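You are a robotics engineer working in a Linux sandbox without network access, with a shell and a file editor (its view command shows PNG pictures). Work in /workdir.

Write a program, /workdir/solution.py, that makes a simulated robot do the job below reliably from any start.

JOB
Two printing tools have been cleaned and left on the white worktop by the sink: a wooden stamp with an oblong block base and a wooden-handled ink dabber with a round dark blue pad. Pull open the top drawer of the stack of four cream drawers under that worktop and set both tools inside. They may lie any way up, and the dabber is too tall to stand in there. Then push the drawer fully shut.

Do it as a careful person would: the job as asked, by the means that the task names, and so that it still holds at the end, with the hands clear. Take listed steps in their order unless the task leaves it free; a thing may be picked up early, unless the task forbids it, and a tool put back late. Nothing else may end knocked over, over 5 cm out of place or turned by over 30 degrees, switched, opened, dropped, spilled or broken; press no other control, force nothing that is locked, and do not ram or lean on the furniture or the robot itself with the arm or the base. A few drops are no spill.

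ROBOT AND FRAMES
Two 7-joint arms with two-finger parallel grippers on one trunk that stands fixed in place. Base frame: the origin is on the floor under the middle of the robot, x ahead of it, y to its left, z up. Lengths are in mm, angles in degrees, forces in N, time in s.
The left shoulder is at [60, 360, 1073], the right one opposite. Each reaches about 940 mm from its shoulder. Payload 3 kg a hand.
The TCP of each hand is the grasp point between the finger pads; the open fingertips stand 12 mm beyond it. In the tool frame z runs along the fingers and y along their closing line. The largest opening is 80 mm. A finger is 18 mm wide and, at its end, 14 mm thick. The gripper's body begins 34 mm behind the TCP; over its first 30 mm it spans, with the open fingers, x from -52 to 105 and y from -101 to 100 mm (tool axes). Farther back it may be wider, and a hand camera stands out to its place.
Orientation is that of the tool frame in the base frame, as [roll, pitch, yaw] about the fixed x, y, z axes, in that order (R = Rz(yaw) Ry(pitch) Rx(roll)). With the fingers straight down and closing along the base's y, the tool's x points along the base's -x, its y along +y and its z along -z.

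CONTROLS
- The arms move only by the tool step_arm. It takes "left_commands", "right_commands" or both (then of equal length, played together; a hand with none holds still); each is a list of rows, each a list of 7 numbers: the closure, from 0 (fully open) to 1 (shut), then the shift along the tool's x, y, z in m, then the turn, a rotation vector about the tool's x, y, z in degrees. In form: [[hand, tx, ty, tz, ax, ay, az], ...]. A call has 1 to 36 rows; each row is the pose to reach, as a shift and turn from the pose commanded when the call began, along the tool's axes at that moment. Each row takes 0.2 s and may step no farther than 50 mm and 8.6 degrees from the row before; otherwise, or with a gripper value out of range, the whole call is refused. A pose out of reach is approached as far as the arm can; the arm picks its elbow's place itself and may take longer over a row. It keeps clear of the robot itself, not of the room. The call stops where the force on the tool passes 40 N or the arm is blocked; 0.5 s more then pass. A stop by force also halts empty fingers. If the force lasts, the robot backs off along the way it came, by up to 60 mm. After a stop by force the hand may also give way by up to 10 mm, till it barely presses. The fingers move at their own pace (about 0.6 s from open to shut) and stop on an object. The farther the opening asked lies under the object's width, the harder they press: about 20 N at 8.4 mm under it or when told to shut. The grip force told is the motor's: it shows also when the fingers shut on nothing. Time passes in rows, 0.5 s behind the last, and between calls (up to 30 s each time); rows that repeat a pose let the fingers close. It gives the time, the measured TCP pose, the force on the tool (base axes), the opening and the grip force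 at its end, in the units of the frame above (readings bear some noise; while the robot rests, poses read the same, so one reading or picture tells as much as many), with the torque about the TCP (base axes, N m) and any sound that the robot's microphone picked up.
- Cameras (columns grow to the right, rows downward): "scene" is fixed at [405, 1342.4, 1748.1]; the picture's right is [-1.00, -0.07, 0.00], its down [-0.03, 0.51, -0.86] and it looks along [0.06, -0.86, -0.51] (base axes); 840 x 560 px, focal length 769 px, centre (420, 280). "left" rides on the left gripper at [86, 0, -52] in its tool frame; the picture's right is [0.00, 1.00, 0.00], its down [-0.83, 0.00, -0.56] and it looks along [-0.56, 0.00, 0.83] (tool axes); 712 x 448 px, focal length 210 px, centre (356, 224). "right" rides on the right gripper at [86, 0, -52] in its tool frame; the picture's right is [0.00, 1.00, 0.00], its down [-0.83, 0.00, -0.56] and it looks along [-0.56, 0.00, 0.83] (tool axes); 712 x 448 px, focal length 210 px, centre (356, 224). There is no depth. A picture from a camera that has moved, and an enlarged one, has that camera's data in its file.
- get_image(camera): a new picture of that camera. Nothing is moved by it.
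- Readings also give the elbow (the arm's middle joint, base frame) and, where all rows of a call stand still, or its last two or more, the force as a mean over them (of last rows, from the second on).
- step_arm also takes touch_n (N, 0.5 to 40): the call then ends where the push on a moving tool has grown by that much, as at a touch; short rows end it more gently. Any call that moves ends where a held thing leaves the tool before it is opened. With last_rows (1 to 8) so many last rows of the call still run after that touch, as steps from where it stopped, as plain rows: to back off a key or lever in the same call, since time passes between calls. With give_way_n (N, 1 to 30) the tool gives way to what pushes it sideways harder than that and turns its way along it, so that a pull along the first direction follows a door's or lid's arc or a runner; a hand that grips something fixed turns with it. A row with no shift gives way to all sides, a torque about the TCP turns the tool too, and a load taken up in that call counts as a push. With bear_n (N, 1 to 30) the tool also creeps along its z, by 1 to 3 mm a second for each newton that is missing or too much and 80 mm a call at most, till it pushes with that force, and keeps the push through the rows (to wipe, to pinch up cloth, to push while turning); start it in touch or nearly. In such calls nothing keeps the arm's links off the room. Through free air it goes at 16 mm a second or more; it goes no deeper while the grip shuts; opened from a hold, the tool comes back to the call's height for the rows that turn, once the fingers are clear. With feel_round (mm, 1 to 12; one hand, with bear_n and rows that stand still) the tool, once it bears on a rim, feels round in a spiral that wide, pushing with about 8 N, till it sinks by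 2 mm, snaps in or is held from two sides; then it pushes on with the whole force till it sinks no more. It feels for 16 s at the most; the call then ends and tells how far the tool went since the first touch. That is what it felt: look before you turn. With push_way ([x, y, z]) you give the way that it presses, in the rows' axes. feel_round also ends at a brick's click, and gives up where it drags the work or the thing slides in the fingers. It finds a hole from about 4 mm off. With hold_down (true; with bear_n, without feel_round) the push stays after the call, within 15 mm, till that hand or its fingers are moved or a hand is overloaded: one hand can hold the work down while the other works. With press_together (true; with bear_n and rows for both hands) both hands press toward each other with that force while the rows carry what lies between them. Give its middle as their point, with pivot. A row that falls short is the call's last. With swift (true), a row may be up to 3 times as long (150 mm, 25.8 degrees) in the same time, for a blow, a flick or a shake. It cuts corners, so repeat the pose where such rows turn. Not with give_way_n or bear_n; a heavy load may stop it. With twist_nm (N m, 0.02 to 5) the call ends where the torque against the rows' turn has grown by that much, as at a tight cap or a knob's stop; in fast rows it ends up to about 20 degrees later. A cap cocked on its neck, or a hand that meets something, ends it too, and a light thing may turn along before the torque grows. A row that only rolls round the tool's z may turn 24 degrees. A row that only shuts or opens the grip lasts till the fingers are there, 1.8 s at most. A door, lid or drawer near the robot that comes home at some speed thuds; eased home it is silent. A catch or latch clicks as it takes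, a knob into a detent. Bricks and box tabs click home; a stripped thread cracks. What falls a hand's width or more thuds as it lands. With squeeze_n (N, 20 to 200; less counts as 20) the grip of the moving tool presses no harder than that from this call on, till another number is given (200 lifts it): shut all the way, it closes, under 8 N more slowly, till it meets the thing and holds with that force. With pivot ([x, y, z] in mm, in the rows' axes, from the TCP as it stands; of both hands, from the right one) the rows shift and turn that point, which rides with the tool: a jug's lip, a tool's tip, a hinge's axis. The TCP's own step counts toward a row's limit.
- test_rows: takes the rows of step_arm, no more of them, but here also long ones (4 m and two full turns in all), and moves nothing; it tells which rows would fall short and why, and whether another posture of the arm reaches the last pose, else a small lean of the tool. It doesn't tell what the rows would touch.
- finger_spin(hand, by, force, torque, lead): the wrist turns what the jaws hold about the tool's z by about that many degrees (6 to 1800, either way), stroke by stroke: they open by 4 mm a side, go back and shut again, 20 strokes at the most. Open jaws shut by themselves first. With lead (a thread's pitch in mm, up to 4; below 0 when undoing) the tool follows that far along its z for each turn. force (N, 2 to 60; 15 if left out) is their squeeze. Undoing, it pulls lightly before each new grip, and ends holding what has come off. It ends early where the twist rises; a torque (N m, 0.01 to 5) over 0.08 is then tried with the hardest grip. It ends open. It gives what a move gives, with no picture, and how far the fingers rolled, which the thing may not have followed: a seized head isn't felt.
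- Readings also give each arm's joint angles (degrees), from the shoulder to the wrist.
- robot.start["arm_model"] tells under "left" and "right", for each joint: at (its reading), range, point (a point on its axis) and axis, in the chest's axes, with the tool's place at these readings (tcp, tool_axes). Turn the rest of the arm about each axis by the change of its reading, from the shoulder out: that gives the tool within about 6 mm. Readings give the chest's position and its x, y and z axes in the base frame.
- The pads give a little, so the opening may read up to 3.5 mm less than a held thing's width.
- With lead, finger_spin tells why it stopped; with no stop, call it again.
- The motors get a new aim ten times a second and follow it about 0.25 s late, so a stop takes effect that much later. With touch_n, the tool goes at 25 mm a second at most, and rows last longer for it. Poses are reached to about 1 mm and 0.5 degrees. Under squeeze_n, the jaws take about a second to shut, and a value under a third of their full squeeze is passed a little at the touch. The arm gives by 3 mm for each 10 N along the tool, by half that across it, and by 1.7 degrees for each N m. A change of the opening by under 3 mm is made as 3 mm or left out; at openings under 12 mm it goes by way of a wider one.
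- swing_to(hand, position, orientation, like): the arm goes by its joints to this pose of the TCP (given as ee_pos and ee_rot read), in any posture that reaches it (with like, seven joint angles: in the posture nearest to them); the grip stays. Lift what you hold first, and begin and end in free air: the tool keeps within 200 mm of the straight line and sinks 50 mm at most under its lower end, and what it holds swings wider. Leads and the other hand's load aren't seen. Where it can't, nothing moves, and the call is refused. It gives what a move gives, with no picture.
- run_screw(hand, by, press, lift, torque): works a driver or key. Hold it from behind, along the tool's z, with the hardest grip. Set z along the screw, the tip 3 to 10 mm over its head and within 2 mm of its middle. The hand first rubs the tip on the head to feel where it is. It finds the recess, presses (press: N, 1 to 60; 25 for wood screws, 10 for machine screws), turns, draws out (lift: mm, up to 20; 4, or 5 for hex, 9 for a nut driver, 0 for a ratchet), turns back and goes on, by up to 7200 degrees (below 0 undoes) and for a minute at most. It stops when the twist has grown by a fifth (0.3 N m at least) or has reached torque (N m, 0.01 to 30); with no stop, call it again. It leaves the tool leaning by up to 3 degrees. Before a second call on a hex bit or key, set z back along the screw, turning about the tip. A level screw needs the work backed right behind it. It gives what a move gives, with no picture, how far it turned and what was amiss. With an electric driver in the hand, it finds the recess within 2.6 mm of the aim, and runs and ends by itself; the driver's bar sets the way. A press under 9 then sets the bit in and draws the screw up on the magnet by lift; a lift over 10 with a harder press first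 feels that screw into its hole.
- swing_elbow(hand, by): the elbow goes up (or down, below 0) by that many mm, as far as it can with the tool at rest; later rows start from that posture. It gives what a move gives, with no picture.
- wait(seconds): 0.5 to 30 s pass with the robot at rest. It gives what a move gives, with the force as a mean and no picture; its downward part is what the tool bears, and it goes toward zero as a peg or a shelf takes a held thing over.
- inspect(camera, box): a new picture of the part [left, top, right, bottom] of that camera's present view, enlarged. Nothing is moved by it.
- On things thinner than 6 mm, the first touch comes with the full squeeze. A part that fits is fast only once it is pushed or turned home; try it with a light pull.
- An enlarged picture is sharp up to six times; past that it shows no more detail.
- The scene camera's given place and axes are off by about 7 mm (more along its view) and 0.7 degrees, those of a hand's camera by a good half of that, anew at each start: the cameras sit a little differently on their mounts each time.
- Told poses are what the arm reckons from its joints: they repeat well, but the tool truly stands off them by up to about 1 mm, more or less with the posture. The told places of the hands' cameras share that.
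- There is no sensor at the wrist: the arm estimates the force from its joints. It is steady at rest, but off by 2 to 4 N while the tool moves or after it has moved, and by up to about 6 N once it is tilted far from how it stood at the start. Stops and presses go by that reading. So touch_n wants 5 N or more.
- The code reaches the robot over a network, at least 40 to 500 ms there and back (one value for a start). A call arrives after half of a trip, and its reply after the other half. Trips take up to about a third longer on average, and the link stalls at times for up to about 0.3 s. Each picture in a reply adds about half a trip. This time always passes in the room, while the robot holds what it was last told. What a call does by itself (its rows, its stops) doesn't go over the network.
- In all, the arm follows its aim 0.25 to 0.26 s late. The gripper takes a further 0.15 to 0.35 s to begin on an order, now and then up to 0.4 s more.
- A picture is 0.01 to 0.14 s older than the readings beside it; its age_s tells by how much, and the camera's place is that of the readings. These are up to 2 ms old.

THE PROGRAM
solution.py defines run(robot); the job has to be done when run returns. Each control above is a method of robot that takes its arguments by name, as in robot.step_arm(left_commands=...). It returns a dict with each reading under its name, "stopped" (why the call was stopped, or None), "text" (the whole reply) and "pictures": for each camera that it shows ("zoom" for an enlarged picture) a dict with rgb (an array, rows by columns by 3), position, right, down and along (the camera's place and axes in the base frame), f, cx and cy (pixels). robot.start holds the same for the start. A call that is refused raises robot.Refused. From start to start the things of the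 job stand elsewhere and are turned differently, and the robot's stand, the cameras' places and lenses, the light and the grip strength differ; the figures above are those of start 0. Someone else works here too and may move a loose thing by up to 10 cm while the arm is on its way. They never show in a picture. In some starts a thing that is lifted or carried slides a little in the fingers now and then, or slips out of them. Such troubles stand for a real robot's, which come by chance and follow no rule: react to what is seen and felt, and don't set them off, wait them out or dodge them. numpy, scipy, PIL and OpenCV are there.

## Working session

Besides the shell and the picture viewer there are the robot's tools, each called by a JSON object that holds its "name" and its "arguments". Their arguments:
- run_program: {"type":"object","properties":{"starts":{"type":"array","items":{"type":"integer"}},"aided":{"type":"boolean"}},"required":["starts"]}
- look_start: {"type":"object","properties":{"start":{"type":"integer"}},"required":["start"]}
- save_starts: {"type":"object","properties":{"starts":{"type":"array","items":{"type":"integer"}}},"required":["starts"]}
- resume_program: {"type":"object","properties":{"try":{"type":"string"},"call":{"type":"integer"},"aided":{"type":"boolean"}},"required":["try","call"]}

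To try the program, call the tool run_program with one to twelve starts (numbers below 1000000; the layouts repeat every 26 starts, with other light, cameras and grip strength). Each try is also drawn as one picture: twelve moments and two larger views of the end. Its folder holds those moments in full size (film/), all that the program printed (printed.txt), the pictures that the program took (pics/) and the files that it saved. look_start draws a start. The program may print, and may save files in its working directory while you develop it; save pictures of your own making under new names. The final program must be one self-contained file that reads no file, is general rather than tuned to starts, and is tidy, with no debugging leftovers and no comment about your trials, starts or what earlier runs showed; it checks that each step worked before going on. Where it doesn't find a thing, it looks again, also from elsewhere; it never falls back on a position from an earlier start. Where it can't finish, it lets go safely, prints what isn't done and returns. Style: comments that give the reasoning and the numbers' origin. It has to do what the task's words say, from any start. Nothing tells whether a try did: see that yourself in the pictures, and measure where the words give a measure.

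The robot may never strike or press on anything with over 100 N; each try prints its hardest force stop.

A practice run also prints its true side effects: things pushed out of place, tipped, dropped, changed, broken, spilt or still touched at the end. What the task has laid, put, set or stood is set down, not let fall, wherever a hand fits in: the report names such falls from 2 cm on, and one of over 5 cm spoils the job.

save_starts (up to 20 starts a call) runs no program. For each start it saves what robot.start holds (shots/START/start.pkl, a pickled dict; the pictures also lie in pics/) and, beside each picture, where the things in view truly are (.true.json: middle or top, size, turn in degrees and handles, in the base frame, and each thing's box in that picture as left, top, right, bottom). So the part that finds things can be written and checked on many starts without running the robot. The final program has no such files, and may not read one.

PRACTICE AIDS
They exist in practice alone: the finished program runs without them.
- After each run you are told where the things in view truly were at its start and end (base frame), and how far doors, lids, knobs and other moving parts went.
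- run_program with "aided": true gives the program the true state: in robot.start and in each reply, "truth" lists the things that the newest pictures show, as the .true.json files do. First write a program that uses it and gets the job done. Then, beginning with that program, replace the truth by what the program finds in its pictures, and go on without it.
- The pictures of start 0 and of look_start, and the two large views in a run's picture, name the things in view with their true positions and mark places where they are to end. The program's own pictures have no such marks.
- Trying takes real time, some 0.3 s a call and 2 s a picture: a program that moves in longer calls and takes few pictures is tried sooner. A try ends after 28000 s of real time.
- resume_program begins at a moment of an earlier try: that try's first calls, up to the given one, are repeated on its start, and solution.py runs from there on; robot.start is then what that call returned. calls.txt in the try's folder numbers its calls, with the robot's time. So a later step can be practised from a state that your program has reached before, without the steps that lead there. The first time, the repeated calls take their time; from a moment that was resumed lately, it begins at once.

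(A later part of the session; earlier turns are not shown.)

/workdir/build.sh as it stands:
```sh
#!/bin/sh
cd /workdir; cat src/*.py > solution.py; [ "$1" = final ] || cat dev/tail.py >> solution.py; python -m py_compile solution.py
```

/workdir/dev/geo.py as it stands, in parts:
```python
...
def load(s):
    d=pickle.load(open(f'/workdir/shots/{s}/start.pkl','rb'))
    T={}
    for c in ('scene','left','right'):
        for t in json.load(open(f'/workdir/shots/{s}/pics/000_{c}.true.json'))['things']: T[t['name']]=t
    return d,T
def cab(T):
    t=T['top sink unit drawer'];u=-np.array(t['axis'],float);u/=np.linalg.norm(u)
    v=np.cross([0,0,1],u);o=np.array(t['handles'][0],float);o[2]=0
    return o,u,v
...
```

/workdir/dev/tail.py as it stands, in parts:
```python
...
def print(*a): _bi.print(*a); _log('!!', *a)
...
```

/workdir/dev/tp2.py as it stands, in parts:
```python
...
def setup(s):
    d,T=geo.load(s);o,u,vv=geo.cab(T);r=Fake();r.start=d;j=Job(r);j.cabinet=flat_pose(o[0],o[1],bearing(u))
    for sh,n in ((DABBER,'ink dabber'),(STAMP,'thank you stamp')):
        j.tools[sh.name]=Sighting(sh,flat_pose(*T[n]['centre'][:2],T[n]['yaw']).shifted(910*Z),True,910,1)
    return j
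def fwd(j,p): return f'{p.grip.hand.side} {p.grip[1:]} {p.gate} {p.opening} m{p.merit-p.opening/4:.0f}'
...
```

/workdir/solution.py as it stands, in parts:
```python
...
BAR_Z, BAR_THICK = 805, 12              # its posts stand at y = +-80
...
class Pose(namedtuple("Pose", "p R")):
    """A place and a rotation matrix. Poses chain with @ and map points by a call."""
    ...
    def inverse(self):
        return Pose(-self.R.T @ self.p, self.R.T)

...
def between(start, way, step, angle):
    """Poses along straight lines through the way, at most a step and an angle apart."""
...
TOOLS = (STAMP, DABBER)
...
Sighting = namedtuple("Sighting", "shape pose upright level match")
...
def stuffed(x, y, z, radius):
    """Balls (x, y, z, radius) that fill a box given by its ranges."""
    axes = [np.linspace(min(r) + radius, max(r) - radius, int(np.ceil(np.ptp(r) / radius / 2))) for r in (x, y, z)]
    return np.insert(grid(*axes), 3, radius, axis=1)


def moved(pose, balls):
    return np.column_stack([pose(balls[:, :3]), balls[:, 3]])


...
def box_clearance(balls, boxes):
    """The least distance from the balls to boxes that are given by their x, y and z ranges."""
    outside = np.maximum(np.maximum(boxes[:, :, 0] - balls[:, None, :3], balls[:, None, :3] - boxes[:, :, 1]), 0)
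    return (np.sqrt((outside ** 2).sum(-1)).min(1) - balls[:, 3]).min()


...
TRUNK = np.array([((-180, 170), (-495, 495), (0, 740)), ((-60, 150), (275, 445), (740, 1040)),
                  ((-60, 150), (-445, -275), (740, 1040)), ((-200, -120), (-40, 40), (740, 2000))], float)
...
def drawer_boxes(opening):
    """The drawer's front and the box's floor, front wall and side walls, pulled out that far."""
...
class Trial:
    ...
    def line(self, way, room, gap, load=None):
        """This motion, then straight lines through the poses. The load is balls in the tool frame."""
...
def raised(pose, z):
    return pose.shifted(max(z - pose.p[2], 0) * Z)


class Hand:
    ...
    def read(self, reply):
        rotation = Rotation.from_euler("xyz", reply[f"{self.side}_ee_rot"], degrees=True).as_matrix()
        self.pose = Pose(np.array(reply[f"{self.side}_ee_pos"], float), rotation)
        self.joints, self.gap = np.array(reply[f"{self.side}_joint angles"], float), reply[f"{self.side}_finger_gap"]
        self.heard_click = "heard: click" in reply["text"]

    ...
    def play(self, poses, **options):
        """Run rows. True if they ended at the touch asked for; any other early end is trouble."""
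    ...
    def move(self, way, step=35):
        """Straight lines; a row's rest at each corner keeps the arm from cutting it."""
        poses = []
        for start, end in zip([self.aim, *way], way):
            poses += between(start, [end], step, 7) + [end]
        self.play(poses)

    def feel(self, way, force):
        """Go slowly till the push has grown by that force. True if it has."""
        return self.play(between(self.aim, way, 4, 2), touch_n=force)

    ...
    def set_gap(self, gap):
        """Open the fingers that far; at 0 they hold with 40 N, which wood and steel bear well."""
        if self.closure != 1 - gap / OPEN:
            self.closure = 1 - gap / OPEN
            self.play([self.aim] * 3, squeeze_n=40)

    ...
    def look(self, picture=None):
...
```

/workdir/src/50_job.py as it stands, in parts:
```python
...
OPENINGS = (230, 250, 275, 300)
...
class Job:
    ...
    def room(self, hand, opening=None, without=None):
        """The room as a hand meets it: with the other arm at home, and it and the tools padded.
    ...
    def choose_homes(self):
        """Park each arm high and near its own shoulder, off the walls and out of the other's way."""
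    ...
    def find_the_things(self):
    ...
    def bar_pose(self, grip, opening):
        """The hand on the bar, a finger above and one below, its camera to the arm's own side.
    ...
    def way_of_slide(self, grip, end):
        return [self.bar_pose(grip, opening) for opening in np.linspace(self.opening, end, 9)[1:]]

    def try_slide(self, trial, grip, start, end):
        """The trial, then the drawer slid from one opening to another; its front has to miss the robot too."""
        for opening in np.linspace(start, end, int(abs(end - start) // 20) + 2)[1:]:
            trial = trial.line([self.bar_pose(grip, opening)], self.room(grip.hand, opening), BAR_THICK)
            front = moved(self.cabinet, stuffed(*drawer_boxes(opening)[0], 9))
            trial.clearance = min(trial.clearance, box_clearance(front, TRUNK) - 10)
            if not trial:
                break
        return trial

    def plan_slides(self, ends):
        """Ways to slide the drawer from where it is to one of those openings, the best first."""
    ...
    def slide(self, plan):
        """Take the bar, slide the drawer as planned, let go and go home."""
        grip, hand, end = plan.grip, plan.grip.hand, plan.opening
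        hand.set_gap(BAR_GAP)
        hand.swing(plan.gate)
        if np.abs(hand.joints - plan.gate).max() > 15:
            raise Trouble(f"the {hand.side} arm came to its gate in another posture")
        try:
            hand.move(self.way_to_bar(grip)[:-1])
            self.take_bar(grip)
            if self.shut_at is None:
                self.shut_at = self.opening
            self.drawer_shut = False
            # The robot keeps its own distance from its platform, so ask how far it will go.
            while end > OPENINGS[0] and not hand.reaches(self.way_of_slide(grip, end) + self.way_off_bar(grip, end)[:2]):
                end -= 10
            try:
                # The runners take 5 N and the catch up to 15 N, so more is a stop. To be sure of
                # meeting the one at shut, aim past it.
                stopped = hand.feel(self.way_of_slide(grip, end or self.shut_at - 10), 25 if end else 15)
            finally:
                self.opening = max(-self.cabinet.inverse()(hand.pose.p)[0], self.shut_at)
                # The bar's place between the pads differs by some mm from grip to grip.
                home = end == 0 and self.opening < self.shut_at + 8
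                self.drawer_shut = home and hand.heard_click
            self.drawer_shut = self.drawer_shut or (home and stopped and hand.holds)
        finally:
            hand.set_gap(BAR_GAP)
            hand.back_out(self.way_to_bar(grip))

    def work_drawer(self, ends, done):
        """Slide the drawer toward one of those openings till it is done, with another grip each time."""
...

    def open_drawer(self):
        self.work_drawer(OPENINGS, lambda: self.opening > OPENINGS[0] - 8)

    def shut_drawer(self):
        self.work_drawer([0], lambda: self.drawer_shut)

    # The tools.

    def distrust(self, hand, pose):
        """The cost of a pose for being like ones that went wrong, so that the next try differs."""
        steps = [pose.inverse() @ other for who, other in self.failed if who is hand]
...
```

{"name": "run_program", "arguments": {"starts": [100,101,102,103,104,105,106,107,108,109,110,111]}}

```text
start 100: the program ran to its end; ended at 212 s after 82 calls; force stops 0; side effects: none; picture: runs/014_start100/film.png
truly, at the start (base frame, mm): top sink unit drawer middle [788.0, -77.0, 788.0], slid to 0.0 (shut 0.0, open 455.0); thank you stamp middle [600.0, -110.0, 945.0], turned -154.0 degrees; ink dabber middle [620.0, -298.0, 957.0], turned -147.0 degrees
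truly, at the end (base frame, mm): top sink unit drawer middle [788.0, -77.0, 788.0], slid to -0.0 (shut 0.0, open 455.0)
truly, parts that move: top sink unit drawer slides from 0 (shut) to 455 (open) mm: 0 at the start, 0 to 297 on the way, -0 at the end; second sink unit drawer slides from 0 (shut) to 455 (open) mm: 0 at the start, 0 to 0 on the way, 0 at the end; third sink unit drawer slides from 0 (shut) to 455 (open) mm: 0 at the start, 0 to 0 on the way, 0 at the end
Looking again: the ink dabber is 57 mm from where it was seen.
Done: both tools are in the drawer and it is shut.

start 101: the program ran to its end; ended at 214 s after 75 calls; force stops 0; side effects: none; picture: runs/014_start101/film.png
truly, at the start (base frame, mm): top sink unit drawer middle [839.0, -127.0, 788.0], slid to 0.0 (shut 0.0, open 455.0); thank you stamp middle [799.0, 147.0, 945.0], turned 145.0 degrees; ink dabber middle [765.0, -163.0, 957.0], turned 42.0 degrees
truly, at the end (base frame, mm): top sink unit drawer middle [838.0, -127.0, 788.0], slid to 0.0 (shut 0.0, open 455.0); thank you stamp middle [824.0, -211.0, 802.0], turned 116.0 degrees; ink dabber middle [751.0, -44.0, 786.0], turned 99.0 degrees
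truly, parts that move: top sink unit drawer slides from 0 (shut) to 455 (open) mm: 0 at the start, 0 to 294.9 on the way, 0 at the end; second sink unit drawer slides from 0 (shut) to 455 (open) mm: 0 at the start, 0 to 0 on the way, 0 at the end; third sink unit drawer slides from 0 (shut) to 455 (open) mm: 0 at the start, 0 to 0 on the way, 0 at the end; tap spout turns from 0 (shut) to 60 (open) degrees: 0 at the start, 0 to 0 on the way, 0 at the end; tap lever turns from 0 (shut) to 40 (open) degrees: -0 at the start, -0 to -0 on the way, -0 at the end
Done: both tools are in the drawer and it is shut.

start 102: the program ran to its end; ended at 230 s after 74 calls; force stops 0; side effects: none; picture: runs/014_start102/film.png
truly, at the start (base frame, mm): top sink unit drawer middle [738.0, 23.0, 788.0], slid to 0.0 (shut 0.0, open 455.0); thank you stamp middle [734.0, 90.0, 945.0], turned -152.0 degrees; ink dabber middle [709.0, -112.0, 957.0], turned 68.0 degrees
truly, at the end (base frame, mm): top sink unit drawer middle [738.0, 23.0, 788.0], slid to 0.0 (shut 0.0, open 455.0); thank you stamp middle [724.0, -66.0, 802.0], turned -152.0 degrees; ink dabber middle [653.0, 106.0, 786.0], turned 94.0 degrees
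truly, parts that move: top sink unit drawer slides from 0 (shut) to 455 (open) mm: 0 at the start, 0 to 297 on the way, 0 at the end; second sink unit drawer slides from 0 (shut) to 455 (open) mm: 0 at the start, 0 to 0 on the way, 0 at the end; third sink unit drawer slides from 0 (shut) to 455 (open) mm: 0 at the start, 0 to 0 on the way, 0 at the end
Done: both tools are in the drawer and it is shut.

start 103: the program ran to its end; ended at 235 s after 76 calls; force stops 0; side effects: none; picture: runs/014_start103/film.png
truly, at the start (base frame, mm): top sink unit drawer middle [753.0, 362.0, 788.0], slid to 0.0 (shut 0.0, open 455.0); thank you stamp middle [548.0, 289.0, 945.0], turned -64.0 degrees; ink dabber middle [804.0, 95.0, 957.0], turned -144.0 degrees
truly, at the end (base frame, mm): top sink unit drawer middle [753.0, 362.0, 788.0], slid to -0.0 (shut 0.0, open 455.0); thank you stamp middle [803.0, 289.0, 802.0], turned -94.0 degrees; ink dabber middle [620.0, 342.0, 786.0], turned 91.0 degrees
truly, parts that move: top sink unit drawer slides from 0 (shut) to 455 (open) mm: 0 at the start, 0 to 295.6 on the way, -0 at the end; second sink unit drawer slides from 0 (shut) to 455 (open) mm: 0 at the start, 0 to 0 on the way, 0 at the end; third sink unit drawer slides from 0 (shut) to 455 (open) mm: 0 at the start, 0 to 0 on the way, 0 at the end
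Done: both tools are in the drawer and it is shut.

start 104: the program ran to its end; ended at 207 s after 74 calls; force stops 0; side effects: none; picture: runs/014_start104/film.png
truly, at the start (base frame, mm): top sink unit drawer middle [788.0, 123.0, 788.0], slid to 0.0 (shut 0.0, open 455.0); thank you stamp middle [745.0, 106.0, 945.0], turned 147.0 degrees; ink dabber middle [872.0, -42.0, 957.0], turned 164.0 degrees
truly, at the end (base frame, mm): top sink unit drawer middle [788.0, 123.0, 788.0], slid to -0.0 (shut 0.0, open 455.0); thank you stamp middle [783.0, 38.0, 802.0], turned 147.0 degrees; ink dabber middle [699.0, 210.0, 786.0], turned 46.0 degrees
truly, parts that move: top sink unit drawer slides from 0 (shut) to 455 (open) mm: 0 at the start, 0 to 294.3 on the way, -0 at the end; second sink unit drawer slides from 0 (shut) to 455 (open) mm: 0 at the start, 0 to 0 on the way, 0 at the end; third sink unit drawer slides from 0 (shut) to 455 (open) mm: 0 at the start, 0 to 0 on the way, 0 at the end
Done: both tools are in the drawer and it is shut.

start 105: the program ran to its end; ended at 213 s after 74 calls; force stops 0; side effects: none; picture: runs/014_start105/film.png
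truly, at the start (base frame, mm): top sink unit drawer middle [838.0, 73.0, 788.0], slid to 0.0 (shut 0.0, open 455.0); thank you stamp middle [844.0, 80.0, 945.0], turned 42.0 degrees; ink dabber middle [681.0, -89.0, 957.0], turned -79.0 degrees
truly, at the end (base frame, mm): top sink unit drawer middle [838.0, 73.0, 788.0], slid to -0.0 (shut 0.0, open 455.0); thank you stamp middle [829.0, -12.0, 802.0], turned 8.0 degrees; ink dabber middle [737.0, 155.0, 786.0], turned -92.0 degrees
truly, parts that move: top sink unit drawer slides from 0 (shut) to 455 (open) mm: 0 at the start, 0 to 301.5 on the way, -0 at the end; second sink unit drawer slides from 0 (shut) to 455 (open) mm: 0 at the start, 0 to 0 on the way, 0 at the end; third sink unit drawer slides from 0 (shut) to 455 (open) mm: 0 at the start, 0 to 0 on the way, 0 at the end
Done: both tools are in the drawer and it is shut.

start 106: the program ran to its end; ended at 216 s after 74 calls; force stops 0; side effects: none; picture: runs/014_start106/film.png
truly, at the start (base frame, mm): top sink unit drawer middle [788.0, -77.0, 788.0], slid to 0.0 (shut 0.0, open 455.0); thank you stamp middle [684.0, -84.0, 945.0], turned 62.0 degrees; ink dabber middle [773.0, -297.0, 957.0], turned 157.0 degrees
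truly, at the end (base frame, mm): top sink unit drawer middle [788.0, -77.0, 788.0], slid to 0.0 (shut 0.0, open 455.0); thank you stamp middle [790.0, -162.0, 802.0], turned 61.0 degrees; ink dabber middle [706.0, 10.0, 786.0], turned 74.0 degrees
truly, parts that move: top sink unit drawer slides from 0 (shut) to 455 (open) mm: 0 at the start, 0 to 296.7 on the way, 0 at the end; second sink unit drawer slides from 0 (shut) to 455 (open) mm: 0 at the start, 0 to 0 on the way, 0 at the end; third sink unit drawer slides from 0 (shut) to 455 (open) mm: 0 at the start, 0 to 0 on the way, 0 at the end
Done: both tools are in the drawer and it is shut.

start 107: the program ran to its end; ended at 202 s after 74 calls; force stops 0; side effects: none; picture: runs/014_start107/film.png
truly, at the start (base frame, mm): top sink unit drawer middle [788.0, -77.0, 788.0], slid to 0.0 (shut 0.0, open 455.0); thank you stamp middle [704.0, -17.0, 945.0], turned -53.0 degrees; ink dabber middle [597.0, -164.0, 957.0], turned 40.0 degrees
truly, at the end (base frame, mm): top sink unit drawer middle [788.0, -77.0, 788.0], slid to 0.0 (shut 0.0, open 455.0); thank you stamp middle [788.0, 12.0, 802.0], turned -53.0 degrees; ink dabber middle [699.0, -161.0, 786.0], turned 94.0 degrees
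truly, parts that move: top sink unit drawer slides from 0 (shut) to 455 (open) mm: 0 at the start, 0 to 297.4 on the way, 0 at the end; second sink unit drawer slides from 0 (shut) to 455 (open) mm: 0 at the start, 0 to 0 on the way, 0 at the end; third sink unit drawer slides from 0 (shut) to 455 (open) mm: 0 at the start, 0 to 0 on the way, 0 at the end
Done: both tools are in the drawer and it is shut.

start 108: the program ran to its end; ended at 208 s after 81 calls; force stops 0; side effects: none; picture: runs/014_start108/film.png
truly, at the start (base frame, mm): top sink unit drawer middle [738.0, 73.0, 788.0], slid to 0.0 (shut 0.0, open 455.0); thank you stamp middle [531.0, 129.0, 945.0], turned 54.0 degrees; ink dabber middle [528.0, -138.0, 957.0], turned -156.0 degrees; plastic cup middle [870.0, 150.0, 952.0], turned 90.0 degrees
truly, at the end (base frame, mm): top sink unit drawer middle [738.0, 73.0, 788.0], slid to -0.0 (shut 0.0, open 455.0); thank you stamp middle [736.0, -10.0, 802.0], turned 54.0 degrees; ink dabber middle [651.0, 160.0, 786.0], turned -74.0 degrees
truly, parts that move: top sink unit drawer slides from 0 (shut) to 455 (open) mm: 0 at the start, 0 to 297.7 on the way, -0 at the end; second sink unit drawer slides from 0 (shut) to 455 (open) mm: 0 at the start, 0 to 0 on the way, 0 at the end; third sink unit drawer slides from 0 (shut) to 455 (open) mm: 0 at the start, 0 to 0 on the way, 0 at the end
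Looking again: the ink dabber is 64 mm from where it was seen.
Done: both tools are in the drawer and it is shut.

start 109: the program ran to its end; ended at 238 s after 78 calls; force stops 0; side effects: none; picture: runs/014_start109/film.png
truly, at the start (base frame, mm): top sink unit drawer middle [738.0, -77.0, 788.0], slid to 0.0 (shut 0.0, open 455.0); thank you stamp middle [529.0, 116.0, 945.0], turned 27.0 degrees; ink dabber middle [672.0, -129.0, 957.0], turned 97.0 degrees; plastic cup middle [960.0, -86.0, 952.0], turned 90.0 degrees
truly, at the end (base frame, mm): top sink unit drawer middle [738.0, -77.0, 788.0], slid to 0.0 (shut 0.0, open 455.0); thank you stamp middle [723.0, -163.0, 802.0], turned 27.0 degrees; ink dabber middle [647.0, 8.0, 786.0], turned 89.0 degrees
truly, parts that move: top sink unit drawer slides from 0 (shut) to 455 (open) mm: 0 at the start, 0 to 294.1 on the way, 0 at the end; second sink unit drawer slides from 0 (shut) to 455 (open) mm: 0 at the start, 0 to 0 on the way, 0 at the end; third sink unit drawer slides from 0 (shut) to 455 (open) mm: 0 at the start, 0 to 0 on the way, 0 at the end
Done: both tools are in the drawer and it is shut.

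start 110: the program ran to its end; ended at 219 s after 75 calls; force stops 0; side effects: none; picture: runs/014_start110/film.png
truly, at the start (base frame, mm): top sink unit drawer middle [738.0, 23.0, 788.0], slid to 0.0 (shut 0.0, open 455.0); thank you stamp middle [736.0, -80.0, 945.0], turned 69.0 degrees; ink dabber middle [622.0, -207.0, 957.0], turned 31.0 degrees
truly, at the end (base frame, mm): top sink unit drawer middle [738.0, 23.0, 788.0], slid to -0.0 (shut 0.0, open 455.0); thank you stamp middle [723.0, -67.0, 802.0], turned 69.0 degrees; ink dabber middle [650.0, 104.0, 786.0], turned 99.0 degrees
truly, parts that move: top sink unit drawer slides from 0 (shut) to 455 (open) mm: 0 at the start, 0 to 295.4 on the way, -0 at the end; second sink unit drawer slides from 0 (shut) to 455 (open) mm: 0 at the start, 0 to 0 on the way, 0 at the end; third sink unit drawer slides from 0 (shut) to 455 (open) mm: 0 at the start, 0 to 0 on the way, 0 at the end
Done: both tools are in the drawer and it is shut.

start 111: the program ran to its end; ended at 219 s after 73 calls; force stops 0; side effects: none; picture: runs/014_start111/film.png
truly, at the start (base frame, mm): top sink unit drawer middle [788.0, -27.0, 788.0], slid to 0.0 (shut 0.0, open 455.0); thank you stamp middle [809.0, -57.0, 945.0], turned 153.0 degrees; ink dabber middle [856.0, -144.0, 957.0], turned 118.0 degrees; plastic cup middle [1010.0, 85.0, 952.0], turned 90.0 degrees
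truly, at the end (base frame, mm): top sink unit drawer middle [788.0, -27.0, 788.0], slid to -0.0 (shut 0.0, open 455.0); thank you stamp middle [789.0, -110.0, 802.0], turned 153.0 degrees; ink dabber middle [703.0, 61.0, 786.0], turned 86.0 degrees
truly, parts that move: top sink unit drawer slides from 0 (shut) to 455 (open) mm: 0 at the start, 0 to 297.1 on the way, -0 at the end; second sink unit drawer slides from 0 (shut) to 455 (open) mm: 0 at the start, 0 to 0 on the way, 0 at the end; third sink unit drawer slides from 0 (shut) to 455 (open) mm: 0 at the start, 0 to 0 on the way, 0 at the end
Done: both tools are in the drawer and it is shut.
```

```bash
cd /workdir; grep -E "^> (find|plan_pick|plan_setting)|!!" runs/014_start100/log.txt | cut -c1-170; cat > /tmp/c.py <<'E'
import sys; sys.path.insert(0,'dev')
import geo, numpy as np
np.set_printoptions(precision=0,suppress=True)
for s in range(26):
    d,T=geo.load(s);o,u,v=geo.cab(T)
    out=[]
    for n,t in T.items():
        if 'drawer' in n or 'door' in n: continue
        c=np.array(t['centre'])-np.r_[o[:2],0]; out.append(f"{n.split()[-1]}({c@u:.0f},{c@v:.0f})")
    print(s,o[:2],round(np.degrees(np.arctan2(u[1],u[0]))),*out)
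E
python /tmp/c.py
```

```text
> find1 stamp z910: c[ 49.2 -35.3 945. ] up True m 0.90 
> find2 ink dabber z910: c[  69.1 -221.5  957.5] up True m 0.87 
> plan_setting 3.5s (22, '[ 48.2 -35.1 994. ] head 0 tilt 15', '[-60. -85. 835.] head 0 tilt 15', '[-60. -85. 815.] head 0 tilt 15')
> plan_pick 27.2s (21, 'right', 'stamp', '[ 49.2 -35.3 959. ] head 0 tilt 15')
> find3 stamp z910: c[ 50.  -36.4 945. ] up True m 0.90 
> find4 stamp z910: c[ 49.2 -37.5 945. ] up True m 0.89 
> plan_setting 3.7s (22, '[ 47.  -37.3 992.3] head 0 tilt 15', '[-75.  -85.  833.3] head 0 tilt 15', '[-75.  -85.  813.3] head 0 tilt 15')
> find5 stamp z768: c[-75.9 -84.3 803. ] up True m 0.87 
> plan_setting 0.6s (33, '[  69.1 -221.5 1005. ] head -30 tilt 45', '[-150.    85.   823.5] head 0 tilt -25', '[-138.6   85.   787. ] head 0 tilt -25')
> plan_pick 7.1s (17, 'right', 'ink dabber', '[  69.1 -221.5  970. ] head -30 tilt 45')
> find6 ink dabber z910: c[ 124.8 -208.5  957.5] up True m 0.88 
!! Looking again: the ink dabber is 57 mm from where it was seen.
> find7 ink dabber z910: c[ 123.9 -207.   957.5] up True m 0.86 
> plan_setting 0.5s (33, '[ 124. -207. 1005.] head -15 tilt 45', '[-150.    85.   823.5] head 0 tilt -25', '[-138.6   85.   787. ] head 0 tilt -25')
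> plan_pick 4.2s (17, 'right', 'ink dabber', '[ 123.9 -207.   970. ] head -15 tilt 45')
> find8 ink dabber z910: c[ 124.3 -208.9  957.5] up True m 0.88 
> find9 ink dabber z910: c[ 125.9 -210.2  957.5] up True m 0.92 
> plan_setting 0.7s (33, '[ 127.2 -210.3 1005.4] head -15 tilt 45', '[-150.    85.   822.3] head 0 tilt -25', '[-139.8   85.   787. ] head 0 tilt -25')
> find10 ink dabber z768: c[-143.5   88.4  785.1] up False m 0.84 
!! Done: both tools are in the drawer and it is shut.
0 [552. 123.] 0 stamp(193,-17) dabber(320,-165)
1 [602.  73.] 0 stamp(242,7) dabber(79,-162)
2 [552. -77.] 0 stamp(132,-7) dabber(221,-220)
3 [552. -77.] 0 stamp(152,60) dabber(45,-87)
4 [502.  73.] 0 stamp(29,56) dabber(26,-211) liquid(498,-153) cup(368,77)
5 [502. -77.] 0 stamp(27,193) dabber(170,-52)
6 [502.  23.] 0 stamp(234,-103) dabber(120,-230) cup(458,32)
7 [552. -27.] 0 stamp(257,-30) dabber(304,-117) cup(458,112)
8 [502.  23.] 0 stamp(69,159) dabber(191,-45) liquid(498,-153)
9 [ 502. -127.] 0 stamp(206,138) dabber(316,-163)
10 [502.  73.] 0 stamp(27,-80) dabber(49,-166)
11 [ 552. -177.] 0 stamp(331,216) dabber(244,188)
12 [552. -27.] 0 stamp(31,129) dabber(121,7)
13 [ 502. -127.] 0 stamp(357,231) dabber(247,-43)
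14 [502.  23.] 0 stamp(142,126) dabber(179,-46) liquid(498,-153) cup(458,-1)
15 [ 336. -374.] -45 stamp(216,127) dabber(347,21) liquid(499,-153)
16 [552. -77.] 0 stamp(264,84) dabber(243,-23)
17 [ 602. -127.] 0 stamp(122,202) dabber(146,-85)
18 [ 371. -339.] -45 stamp(198,124) dabber(244,-139)
19 [502. -77.] 0 stamp(87,181) dabber(149,-56) cup(352,77)
20 [ 336. -374.] -45 stamp(162,218) dabber(99,115) cup(381,77)
21 [602. -27.] 0 stamp(194,60) dabber(103,-4)
22 [552. -77.] 0 stamp(48,-33) dabber(68,-221) cup(388,77)
23 [ 602. -127.] 0 stamp(197,274) dabber(163,-36)
24 [502.  23.] 0 stamp(232,67) dabber(207,-135)
25 [586. 194.] 45 stamp(40,94) dabber(84,-224)
```

View /workdir/runs/014_start100/film.png

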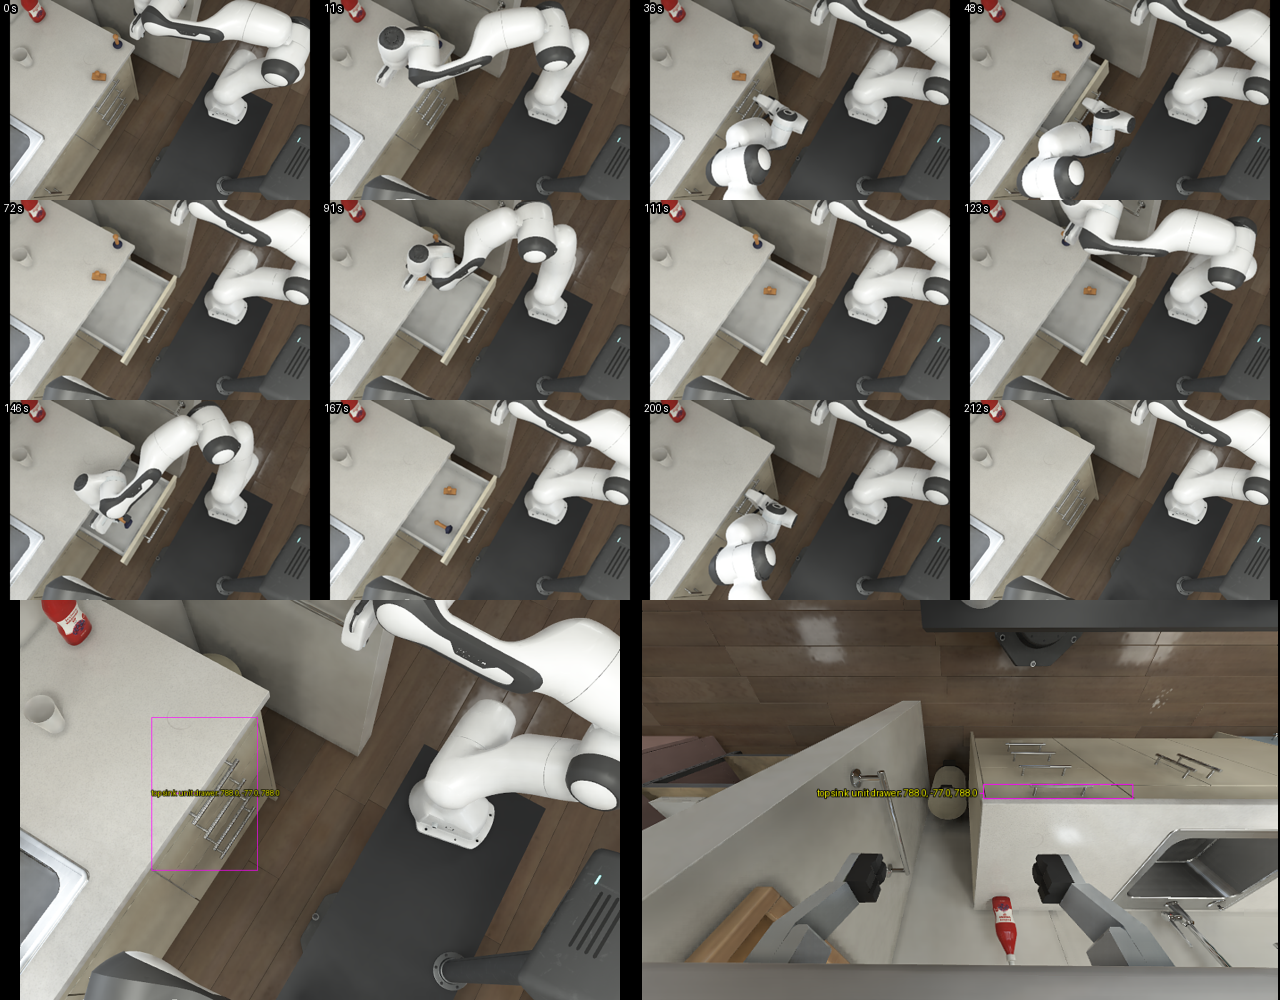

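```bash
cd /workdir; ls shots/11 shots/11/pics; cat > /tmp/c.py <<'E'
import sys; sys.path.insert(0,'dev')
import geo, numpy as np, cv2, json
ims=[]
for s in (0,9,11,13,15,16,23,1,2,24,18,21):
    d,T=geo.load(s);o,u,v=geo.cab(T)
    p=d['pictures']['scene']; R=np.column_stack([p['right'],p['down'],p['along']])
    xs=np.arange(620,-20,-2.); ys=np.arange(500,-280,-2.)
    G=np.r_[o[:2],0]+xs[:,None,None]*u+ys[None,:,None]*v+np.array([0,0,910.])
    L=(G-p['position'])@R; px=(p['cx']+p['f']*L[...,0]/L[...,2]).astype(np.float32); py=(p['cy']+p['f']*L[...,1]/L[...,2]).astype(np.float32)
    im=cv2.remap(np.ascontiguousarray(p['rgb'][...,::-1]),px,py,cv2.INTER_LINEAR); cv2.putText(im,str(s),(5,20),0,.7,(0,0,255),2); ims.append(im)
cv2.imwrite('/tmp/o.png',np.vstack([np.hstack(ims[i:i+4]) for i in (0,4,8)]))
E
python /tmp/c.py
```

```text
shots/11:
pics
start.pkl

shots/11/pics:
000_left.json
000_left.png
000_left.true.json
000_right.json
000_right.png
000_right.true.json
000_scene.json
000_scene.png
000_scene.true.json
```

View /tmp/o.png

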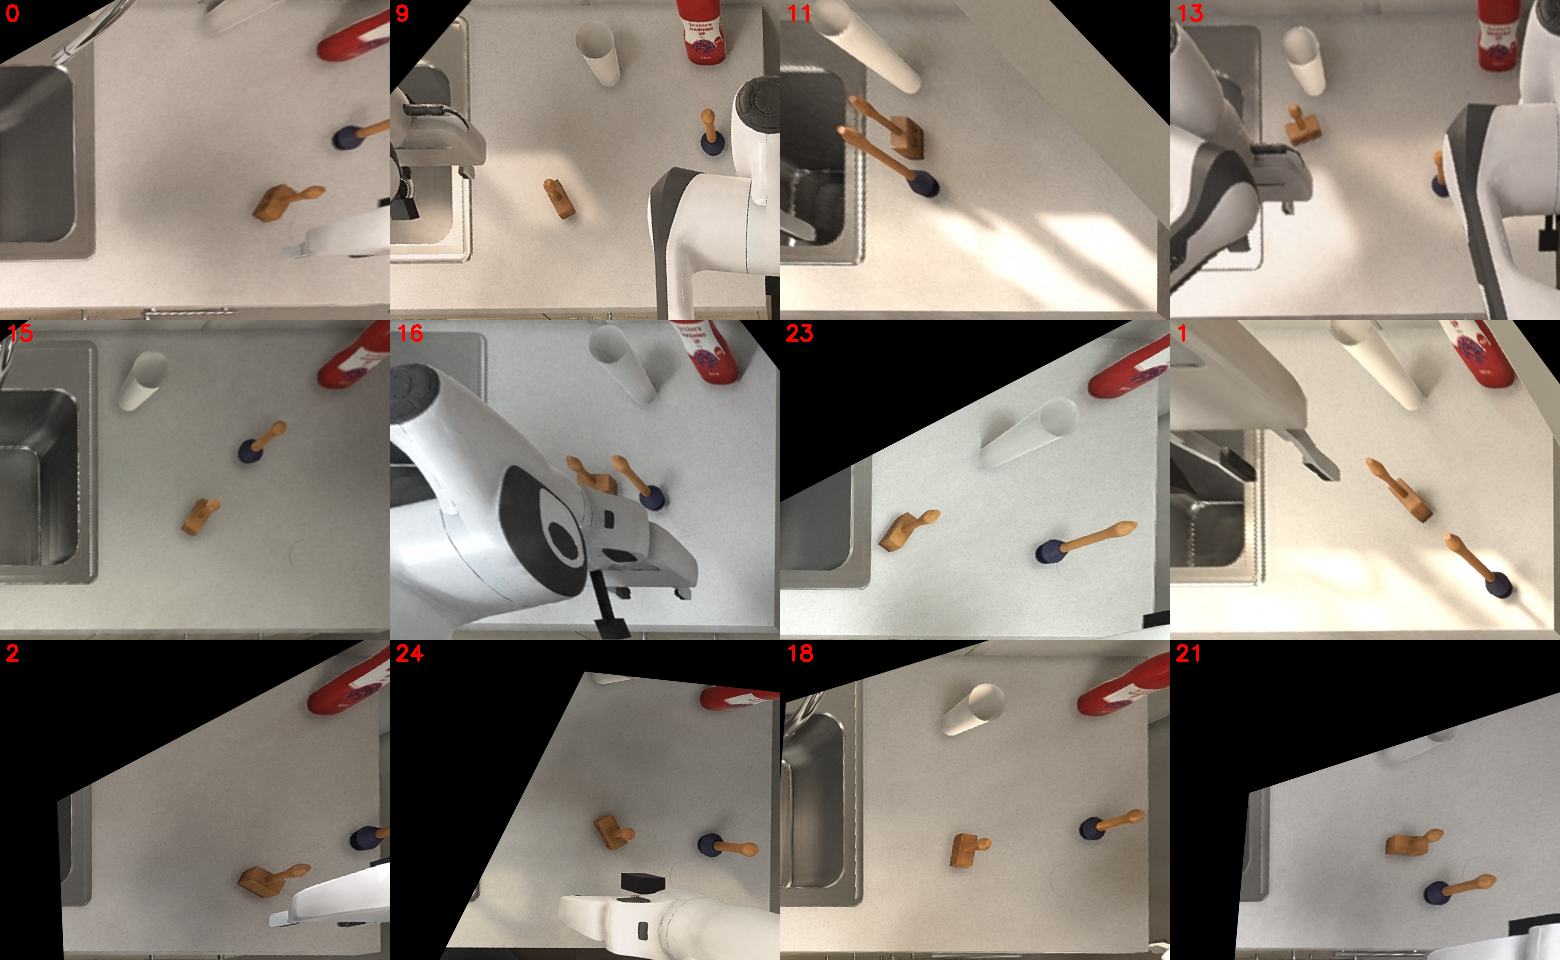

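```bash
cd /workdir; cp solution.py dev/solution_v14_dev.py; ./build.sh final; cp solution.py dev/solution_v14.py; cp -r src dev/src_v14; python - <<'E'
p='src/50_job.py'; s=open(p).read()
s=s.replace('''        """The trial, then the drawer slid from one opening to another; its front has to miss the robot too."""
        for opening in np.linspace(start, end, int(abs(end - start) // 20) + 2)[1:]:
            trial = trial.line([self.bar_pose(grip, opening)], self.room(grip.hand, opening), BAR_THICK)
            front = moved(self.cabinet, stuffed(*drawer_boxes(opening)[0], 9))
            trial.clearance = min(trial.clearance, box_clearance(front, TRUNK) - 10)
            if not trial:
                break
        return trial
''','''        """The trial, then the drawer slid from one opening to another."""
        for opening in np.linspace(start, end, int(abs(end - start) // 20) + 2)[1:]:
            if trial:
                trial = trial.line([self.bar_pose(grip, opening)], self.room(grip.hand, opening), BAR_THICK)
        return trial

    def free_travel(self):
        """How far the drawer can come out before its front is at the robot's platform."""
        front = stuffed(*drawer_boxes(0)[0], 9)
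        for opening in range(0, 400, 5):
            if box_clearance(moved(self.cabinet, front - (opening, 0, 0, 0)), TRUNK) < 0:
                break
        return opening
''')
open(p,'w').write(s)
E
cat > /tmp/t.py <<'E'
import sys; sys.argv=['x']
exec(open('dev/tp2.py').read())
for s in range(26): print(s, setup(s).free_travel(), end='; ')
for s in (15,18,20):
    j=setup(s); j.choose_homes(); tr=j.free_travel(); print(s,tr,*[h.aim.p[:2] for h in j.hands])
    for e in (tr+15,tr+30):
        p=j.plan_slides([e]); print('  ',e,len(p),*[fwd(j,x) for x in p[:3]],sep='\n      ')
    j.opening=tr+12; p=j.plan_slides([0]); print('  shut',len(p),*[fwd(j,x) for x in p[:3]],sep='\n      ')
E
OMP_NUM_THREADS=1 python /tmp/t.py
```

```text
0 395; 1 395; 2 395; 3 395; 4 365; 5 365; 6 365; 7 395; 8 365; 9 365; 10 365; 11 395; 12 395; 13 365; 14 365; 15 70; 16 395; 17 395; 18 85; 19 365; 20 70; 21 395; 22 395; 23 395; 24 365; 25 390; 15 70 [330. 400.] [ 330. -400.]
  
      85
      4
      left (40, 0, 30) [  51.   -1.   12.  127. -106.   17.   26.] 85 m14
      left (40, 0, 44) [ 52.  -1.  11. 128. -81.  14.   2.] 85 m13
      left (0, 0, 30) [  18.    2.   51.  125. -101.   22.   23.] 85 m8
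  
      100
      4
      left (40, 0, 30) [  51.   -1.   12.  127. -106.   17.   26.] 100 m15
      left (40, 0, 44) [ 52.  -1.  11. 128. -81.  14.   2.] 100 m14
      left (0, 0, 30) [  18.    2.   51.  125. -101.   22.   23.] 100 m9
  shut
      4
      left (40, 0, 44) [ 48.  -1.  14. 128. -81.  14.   2.] 0 m12
      left (40, 0, 30) [  48.   -1.   15.  127. -106.   16.   27.] 0 m12
      left (0, 0, 30) [  12.    2.   57.  125. -101.   22.   23.] 0 m7
18 85 [330. 400.] [ 330. -400.]
  
      100
      4
      left (0, 0, 30) [  51.   -1.   12.  127. -107.   16.   27.] 100 m17
      left (0, 0, 44) [ 52.  -1.  10. 129. -82.  13.   2.] 100 m17
      left (-40, 0, 30) [  18.    1.   50.  125. -102.   20.   23.] 100 m15
  
      115
      4
      left (0, 0, 30) [  51.   -1.   12.  127. -107.   16.   27.] 115 m17
      left (0, 0, 44) [ 52.  -1.  10. 129. -82.  13.   2.] 115 m16
      left (-40, 0, 44) [ 18.   1.  49. 126. -80.  18.   2.] 115 m15
  shut
      4
      left (0, 0, 30) [  47.   -1.   15.  127. -107.   15.   27.] 0 m12
      left (0, 0, 44) [ 47.  -1.  14. 129. -81.  13.   2.] 0 m12
      left (-40, 0, 44) [ 11.   1.  56. 126. -80.  18.   2.] 0 m10
20 70 [330. 400.] [ 330. -400.]
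  
      85
      4
      left (40, 0, 30) [  51.   -1.   12.  127. -105.   17.   26.] 85 m13
      left (40, 0, 44) [ 52.  -1.  11. 128. -81.  14.   2.] 85 m13
      left (0, 0, 30) [  18.    2.   51.  125. -101.   22.   23.] 85 m7
  
      100
      4
      left (40, 0, 30) [  51.   -1.   12.  127. -105.   17.   26.] 100 m15
      left (40, 0, 44) [ 52.  -1.  11. 128. -81.  14.   2.] 100 m14
      left (0, 0, 30) [  18.    2.   51.  125. -101.   22.   23.] 100 m9
  shut
      4
      left (40, 0, 44) [ 48.  -1.  14. 128. -81.  14.   2.] 0 m12
      left (40, 0, 30) [  48.   -1.   15.  127. -106.   16.   26.] 0 m12
      left (0, 0, 30) [  12.    2.   57.  125. -101.   22.   23.] 0 m7
```

```bash
cd /workdir; python - <<'E'
p='src/50_job.py'; s=open(p).read()
s=s.replace('''    def open_drawer(self):
        self.work_drawer(OPENINGS, lambda: self.opening > OPENINGS[0] - 8)
''','''    def open_drawer(self):
        """Open it wide; if the robot's platform is in the way of that, draw it gently up to the platform."""
        travel = self.free_travel()
        ends = [opening for opening in OPENINGS if opening < travel - 5]
        if ends:
            self.work_drawer(ends, lambda: self.opening > OPENINGS[0] - 8)
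        else:
            # The platform is modelled some 15 mm too large all round.
            self.work_drawer([travel + 30], lambda: self.opening > travel)
''')
s=s.replace('''                # The runners take 5 N and the catch up to 15 N, so more is a stop. To be sure of
                # meeting the one at shut, aim past it.
                stopped = hand.feel(self.way_of_slide(grip, end or self.shut_at - 10), 25 if end else 15)
''','''                # The catch takes up to 15 N and the runners 5 N, so more is a stop. To be sure of
                # meeting the one at shut, aim past it.
                way = self.way_of_slide(grip, end or self.shut_at - 10)
                stopped = hand.feel(way[:3], 25) or hand.feel(way[3:], 15)
''')
open(p,'w').write(s)
E
cat > dev/x1.py <<'E'

def _run(robot):
    job = Job(robot)
    job.find_the_things(); job.open_drawer()
    print('opening', job.opening, job.shut_at, 'calls', robot.n)
    _pickle.dump(dict(cab=tuple(job.cabinet), opening=job.opening, shut_at=job.shut_at, homes=[h.home for h in job.hands], mounts=[h.mount for h in job.hands],
        tools={k:(tuple(v.pose),v.upright,v.level) for k,v in job.tools.items()}, start={k:v for k,v in robot.start.items() if k!='pictures'}), open('state.pkl','wb'))
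E
./build.sh; cat dev/x1.py >> solution.py
```

```text
(no output)
```

{"name": "run_program", "arguments": {"starts": [15,18,20], "aided": true}}

```text
start 15: the program ran to its end; ended at 61 s after 20 calls; force stops 0; side effects: none; picture: runs/015_start15/film.png
truly, at the start (base frame, mm): top sink unit drawer middle [503.0, -541.0, 788.0], slid to 0.0 (shut 0.0, open 455.0); thank you stamp middle [578.0, -437.0, 945.0], turned -77.0 degrees; ink dabber middle [596.0, -605.0, 957.0], turned -48.0 degrees; washing-up liquid middle [580.0, -835.0, 1022.0], turned -135.0 degrees
truly, at the end (base frame, mm): top sink unit drawer middle [446.0, -485.0, 788.0], slid to 80.1 (shut 0.0, open 455.0); thank you stamp middle [578.0, -437.0, 945.0], turned -77.0 degrees; ink dabber middle [596.0, -605.0, 957.0], turned -48.0 degrees
truly, parts that move: top sink unit drawer slides from 0 (shut) to 455 (open) mm: 0 at the start, 0 to 80.3 on the way, 80.1 at the end; second sink unit drawer slides from 0 (shut) to 455 (open) mm: 0 at the start, 0 to 0 on the way, 0 at the end; third sink unit drawer slides from 0 (shut) to 455 (open) mm: 0 at the start, 0 to 0 on the way, 0 at the end
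opening 81.34630209967571 -0.04122219244374037 calls 20

start 18: the program ran to its end; ended at 57 s after 20 calls; force stops 0; side effects: none; picture: runs/015_start18/film.png
truly, at the start (base frame, mm): top sink unit drawer middle [538.0, -506.0, 788.0], slid to 0.0 (shut 0.0, open 455.0); thank you stamp middle [599.0, -391.0, 945.0], turned -55.0 degrees; ink dabber middle [445.0, -610.0, 957.0], turned -104.0 degrees
truly, at the end (base frame, mm): top sink unit drawer middle [471.0, -438.0, 788.0], slid to 95.5 (shut 0.0, open 455.0); thank you stamp middle [599.0, -391.0, 945.0], turned -55.0 degrees; ink dabber middle [445.0, -610.0, 957.0], turned -104.0 degrees
truly, parts that move: top sink unit drawer slides from 0 (shut) to 455 (open) mm: 0 at the start, 0 to 95.6 on the way, 95.5 at the end; second sink unit drawer slides from 0 (shut) to 455 (open) mm: 0 at the start, 0 to 0 on the way, 0 at the end; third sink unit drawer slides from 0 (shut) to 455 (open) mm: 0 at the start, 0 to 0 on the way, 0 at the end
opening 97.9275229624788 0.7004392773926611 calls 20

start 20: the program ran to its end; ended at 55 s after 20 calls; force stops 0; side effects: none; picture: runs/015_start20/film.png
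truly, at the start (base frame, mm): top sink unit drawer middle [503.0, -541.0, 788.0], slid to 0.0 (shut 0.0, open 455.0); thank you stamp middle [605.0, -334.0, 945.0], turned 150.0 degrees; ink dabber middle [487.0, -363.0, 957.0], turned -177.0 degrees; plastic cup middle [660.0, -589.0, 952.0], turned 45.0 degrees
truly, at the end (base frame, mm): top sink unit drawer middle [446.0, -485.0, 788.0], slid to 80.1 (shut 0.0, open 455.0); thank you stamp middle [605.0, -334.0, 945.0], turned 150.0 degrees; ink dabber middle [487.0, -363.0, 957.0], turned -177.0 degrees
truly, parts that move: top sink unit drawer slides from 0 (shut) to 455 (open) mm: 0 at the start, 0 to 80.1 on the way, 80.1 at the end; second sink unit drawer slides from 0 (shut) to 455 (open) mm: 0 at the start, 0 to 0 on the way, 0 at the end; third sink unit drawer slides from 0 (shut) to 455 (open) mm: 0 at the start, 0 to 0 on the way, 0 at the end
opening 82.38446513109739 0.8550225976856609 calls 20
```

```bash
cd /workdir; cat > dev/xr.py <<'E'

def restore(robot, path):
    S = _pickle.load(open(path, 'rb')); now = dict(robot.start)
    robot.start = S['start']; job = Job(robot)
    for h, home, m in zip(job.hands, S['homes'], S['mounts']):
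        h.read(now); h.aim = h.pose; h.home = home; h.mount = m; h.closure = 0.0 if h.gap > 78 else 1.0
    job.cabinet = Pose(*S['cab']); job.opening = S['opening']; job.shut_at = S['shut_at']; job.drawer_shut = False
    job.tools = {k: Sighting({s.name: s for s in TOOLS}[k], Pose(*v[0]), v[1], v[2], 1) for k, v in S['tools'].items()}
    return job
E
cat > dev/x2.py <<'E'

def _run(robot):
    job = restore(robot, '/workdir/runs/015_start15/state.pkl'); h = job.hands[0]; F = job.facing
    def c(): return np.round(job.cabinet.inverse()(h.pose.p), 1)
    def probe(name, a, b, f=7):
        h.move([raised(h.aim, 960), raised(a, 960), a], step=20); t = h.play(between(h.aim, [b], 1.5, 2), touch_n=f)
        r = robot.wait(seconds=0.5); h.read(r); print(name, t, c(), np.array(r['left_force']) @ job.cabinet.R); h.move([a], step=10)
    for pose in (F(-70, 330, 950, 25, -90), F(-90, 330, 900, 35, -60)):
        t = h.trial().line([raised(pose, 1100), pose], job.room(h), 80); print(bool(t), t.clearance, t.slack)
        if t: h.move([raised(pose, 1100), pose]); h.look(); robot.inspect(camera='left', box=[220, 100, 490, 330]); h.move([raised(pose, 1100)])
    h.move([F(-30, 150, 1100, 0)]); h.set_gap(0)
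    probe('front150', F(-25, 150, 897, 0), F(0, 150, 897, 0))
    probe('front300', F(-25, 300, 897, 0), F(0, 300, 897, 0))
    probe('top', F(30, 200, 935, 0), F(30, 200, 910, 0))
    probe('paneltop', F(-39, 200, 900, 0), F(-39, 200, 875, 0))
    probe('panelinner', F(-16.5, 200, 883, 0), F(-30, 200, 883, 0))
    probe('panelend', F(-39, 275, 883, 0), F(-39, 240, 883, 0))
    h.move([raised(h.aim, 1100)])
E
./build.sh; cat dev/xr.py dev/x2.py >> solution.py
```

```text
(no output)
```

{"name": "resume_program", "arguments": {"try": "015_start15", "call": 20, "aided": true}}

```text
start 15: the program ran to its end; ended at 147 s after 35 calls; force stops 0; side effects: none; picture: runs/016_start15/film.png
truly, at the start (base frame, mm): top sink unit drawer middle [503.0, -541.0, 788.0], slid to 0.0 (shut 0.0, open 455.0); thank you stamp middle [578.0, -437.0, 945.0], turned -77.0 degrees; ink dabber middle [596.0, -605.0, 957.0], turned -48.0 degrees; washing-up liquid middle [580.0, -835.0, 1022.0], turned -135.0 degrees
truly, at the end (base frame, mm): top sink unit drawer middle [447.0, -485.0, 788.0], slid to 79.2 (shut 0.0, open 455.0); thank you stamp middle [578.0, -437.0, 945.0], turned -77.0 degrees; ink dabber middle [596.0, -605.0, 957.0], turned -48.0 degrees
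truly, parts that move: top sink unit drawer slides from 0 (shut) to 455 (open) mm: 0 at the start, 0 to 80.3 on the way, 79.2 at the end; second sink unit drawer slides from 0 (shut) to 455 (open) mm: 0 at the start, 0 to 0 on the way, 0 at the end; third sink unit drawer slides from 0 (shut) to 455 (open) mm: 0 at the start, 0 to 0 on the way, 0 at the end
True 15 20
True 15 20
front150 True [ -8.5 146.6 899.6] [-3.   0.8  1.4]
front300 True [ -9.4 300.3 896.7] [-1.6  0.6 -1.3]
top True [ 30.5 200.3 922.8] [0.9 1.2 1.8]
paneltop True [-38.8 200.1 888.6] [-0.   0.3  2. ]
panelinner True [-16.1 199.2 888.8] [0.6 2.  0.5]
panelend True [-39.5 252.4 882.6] [1. 3. 1.]
```

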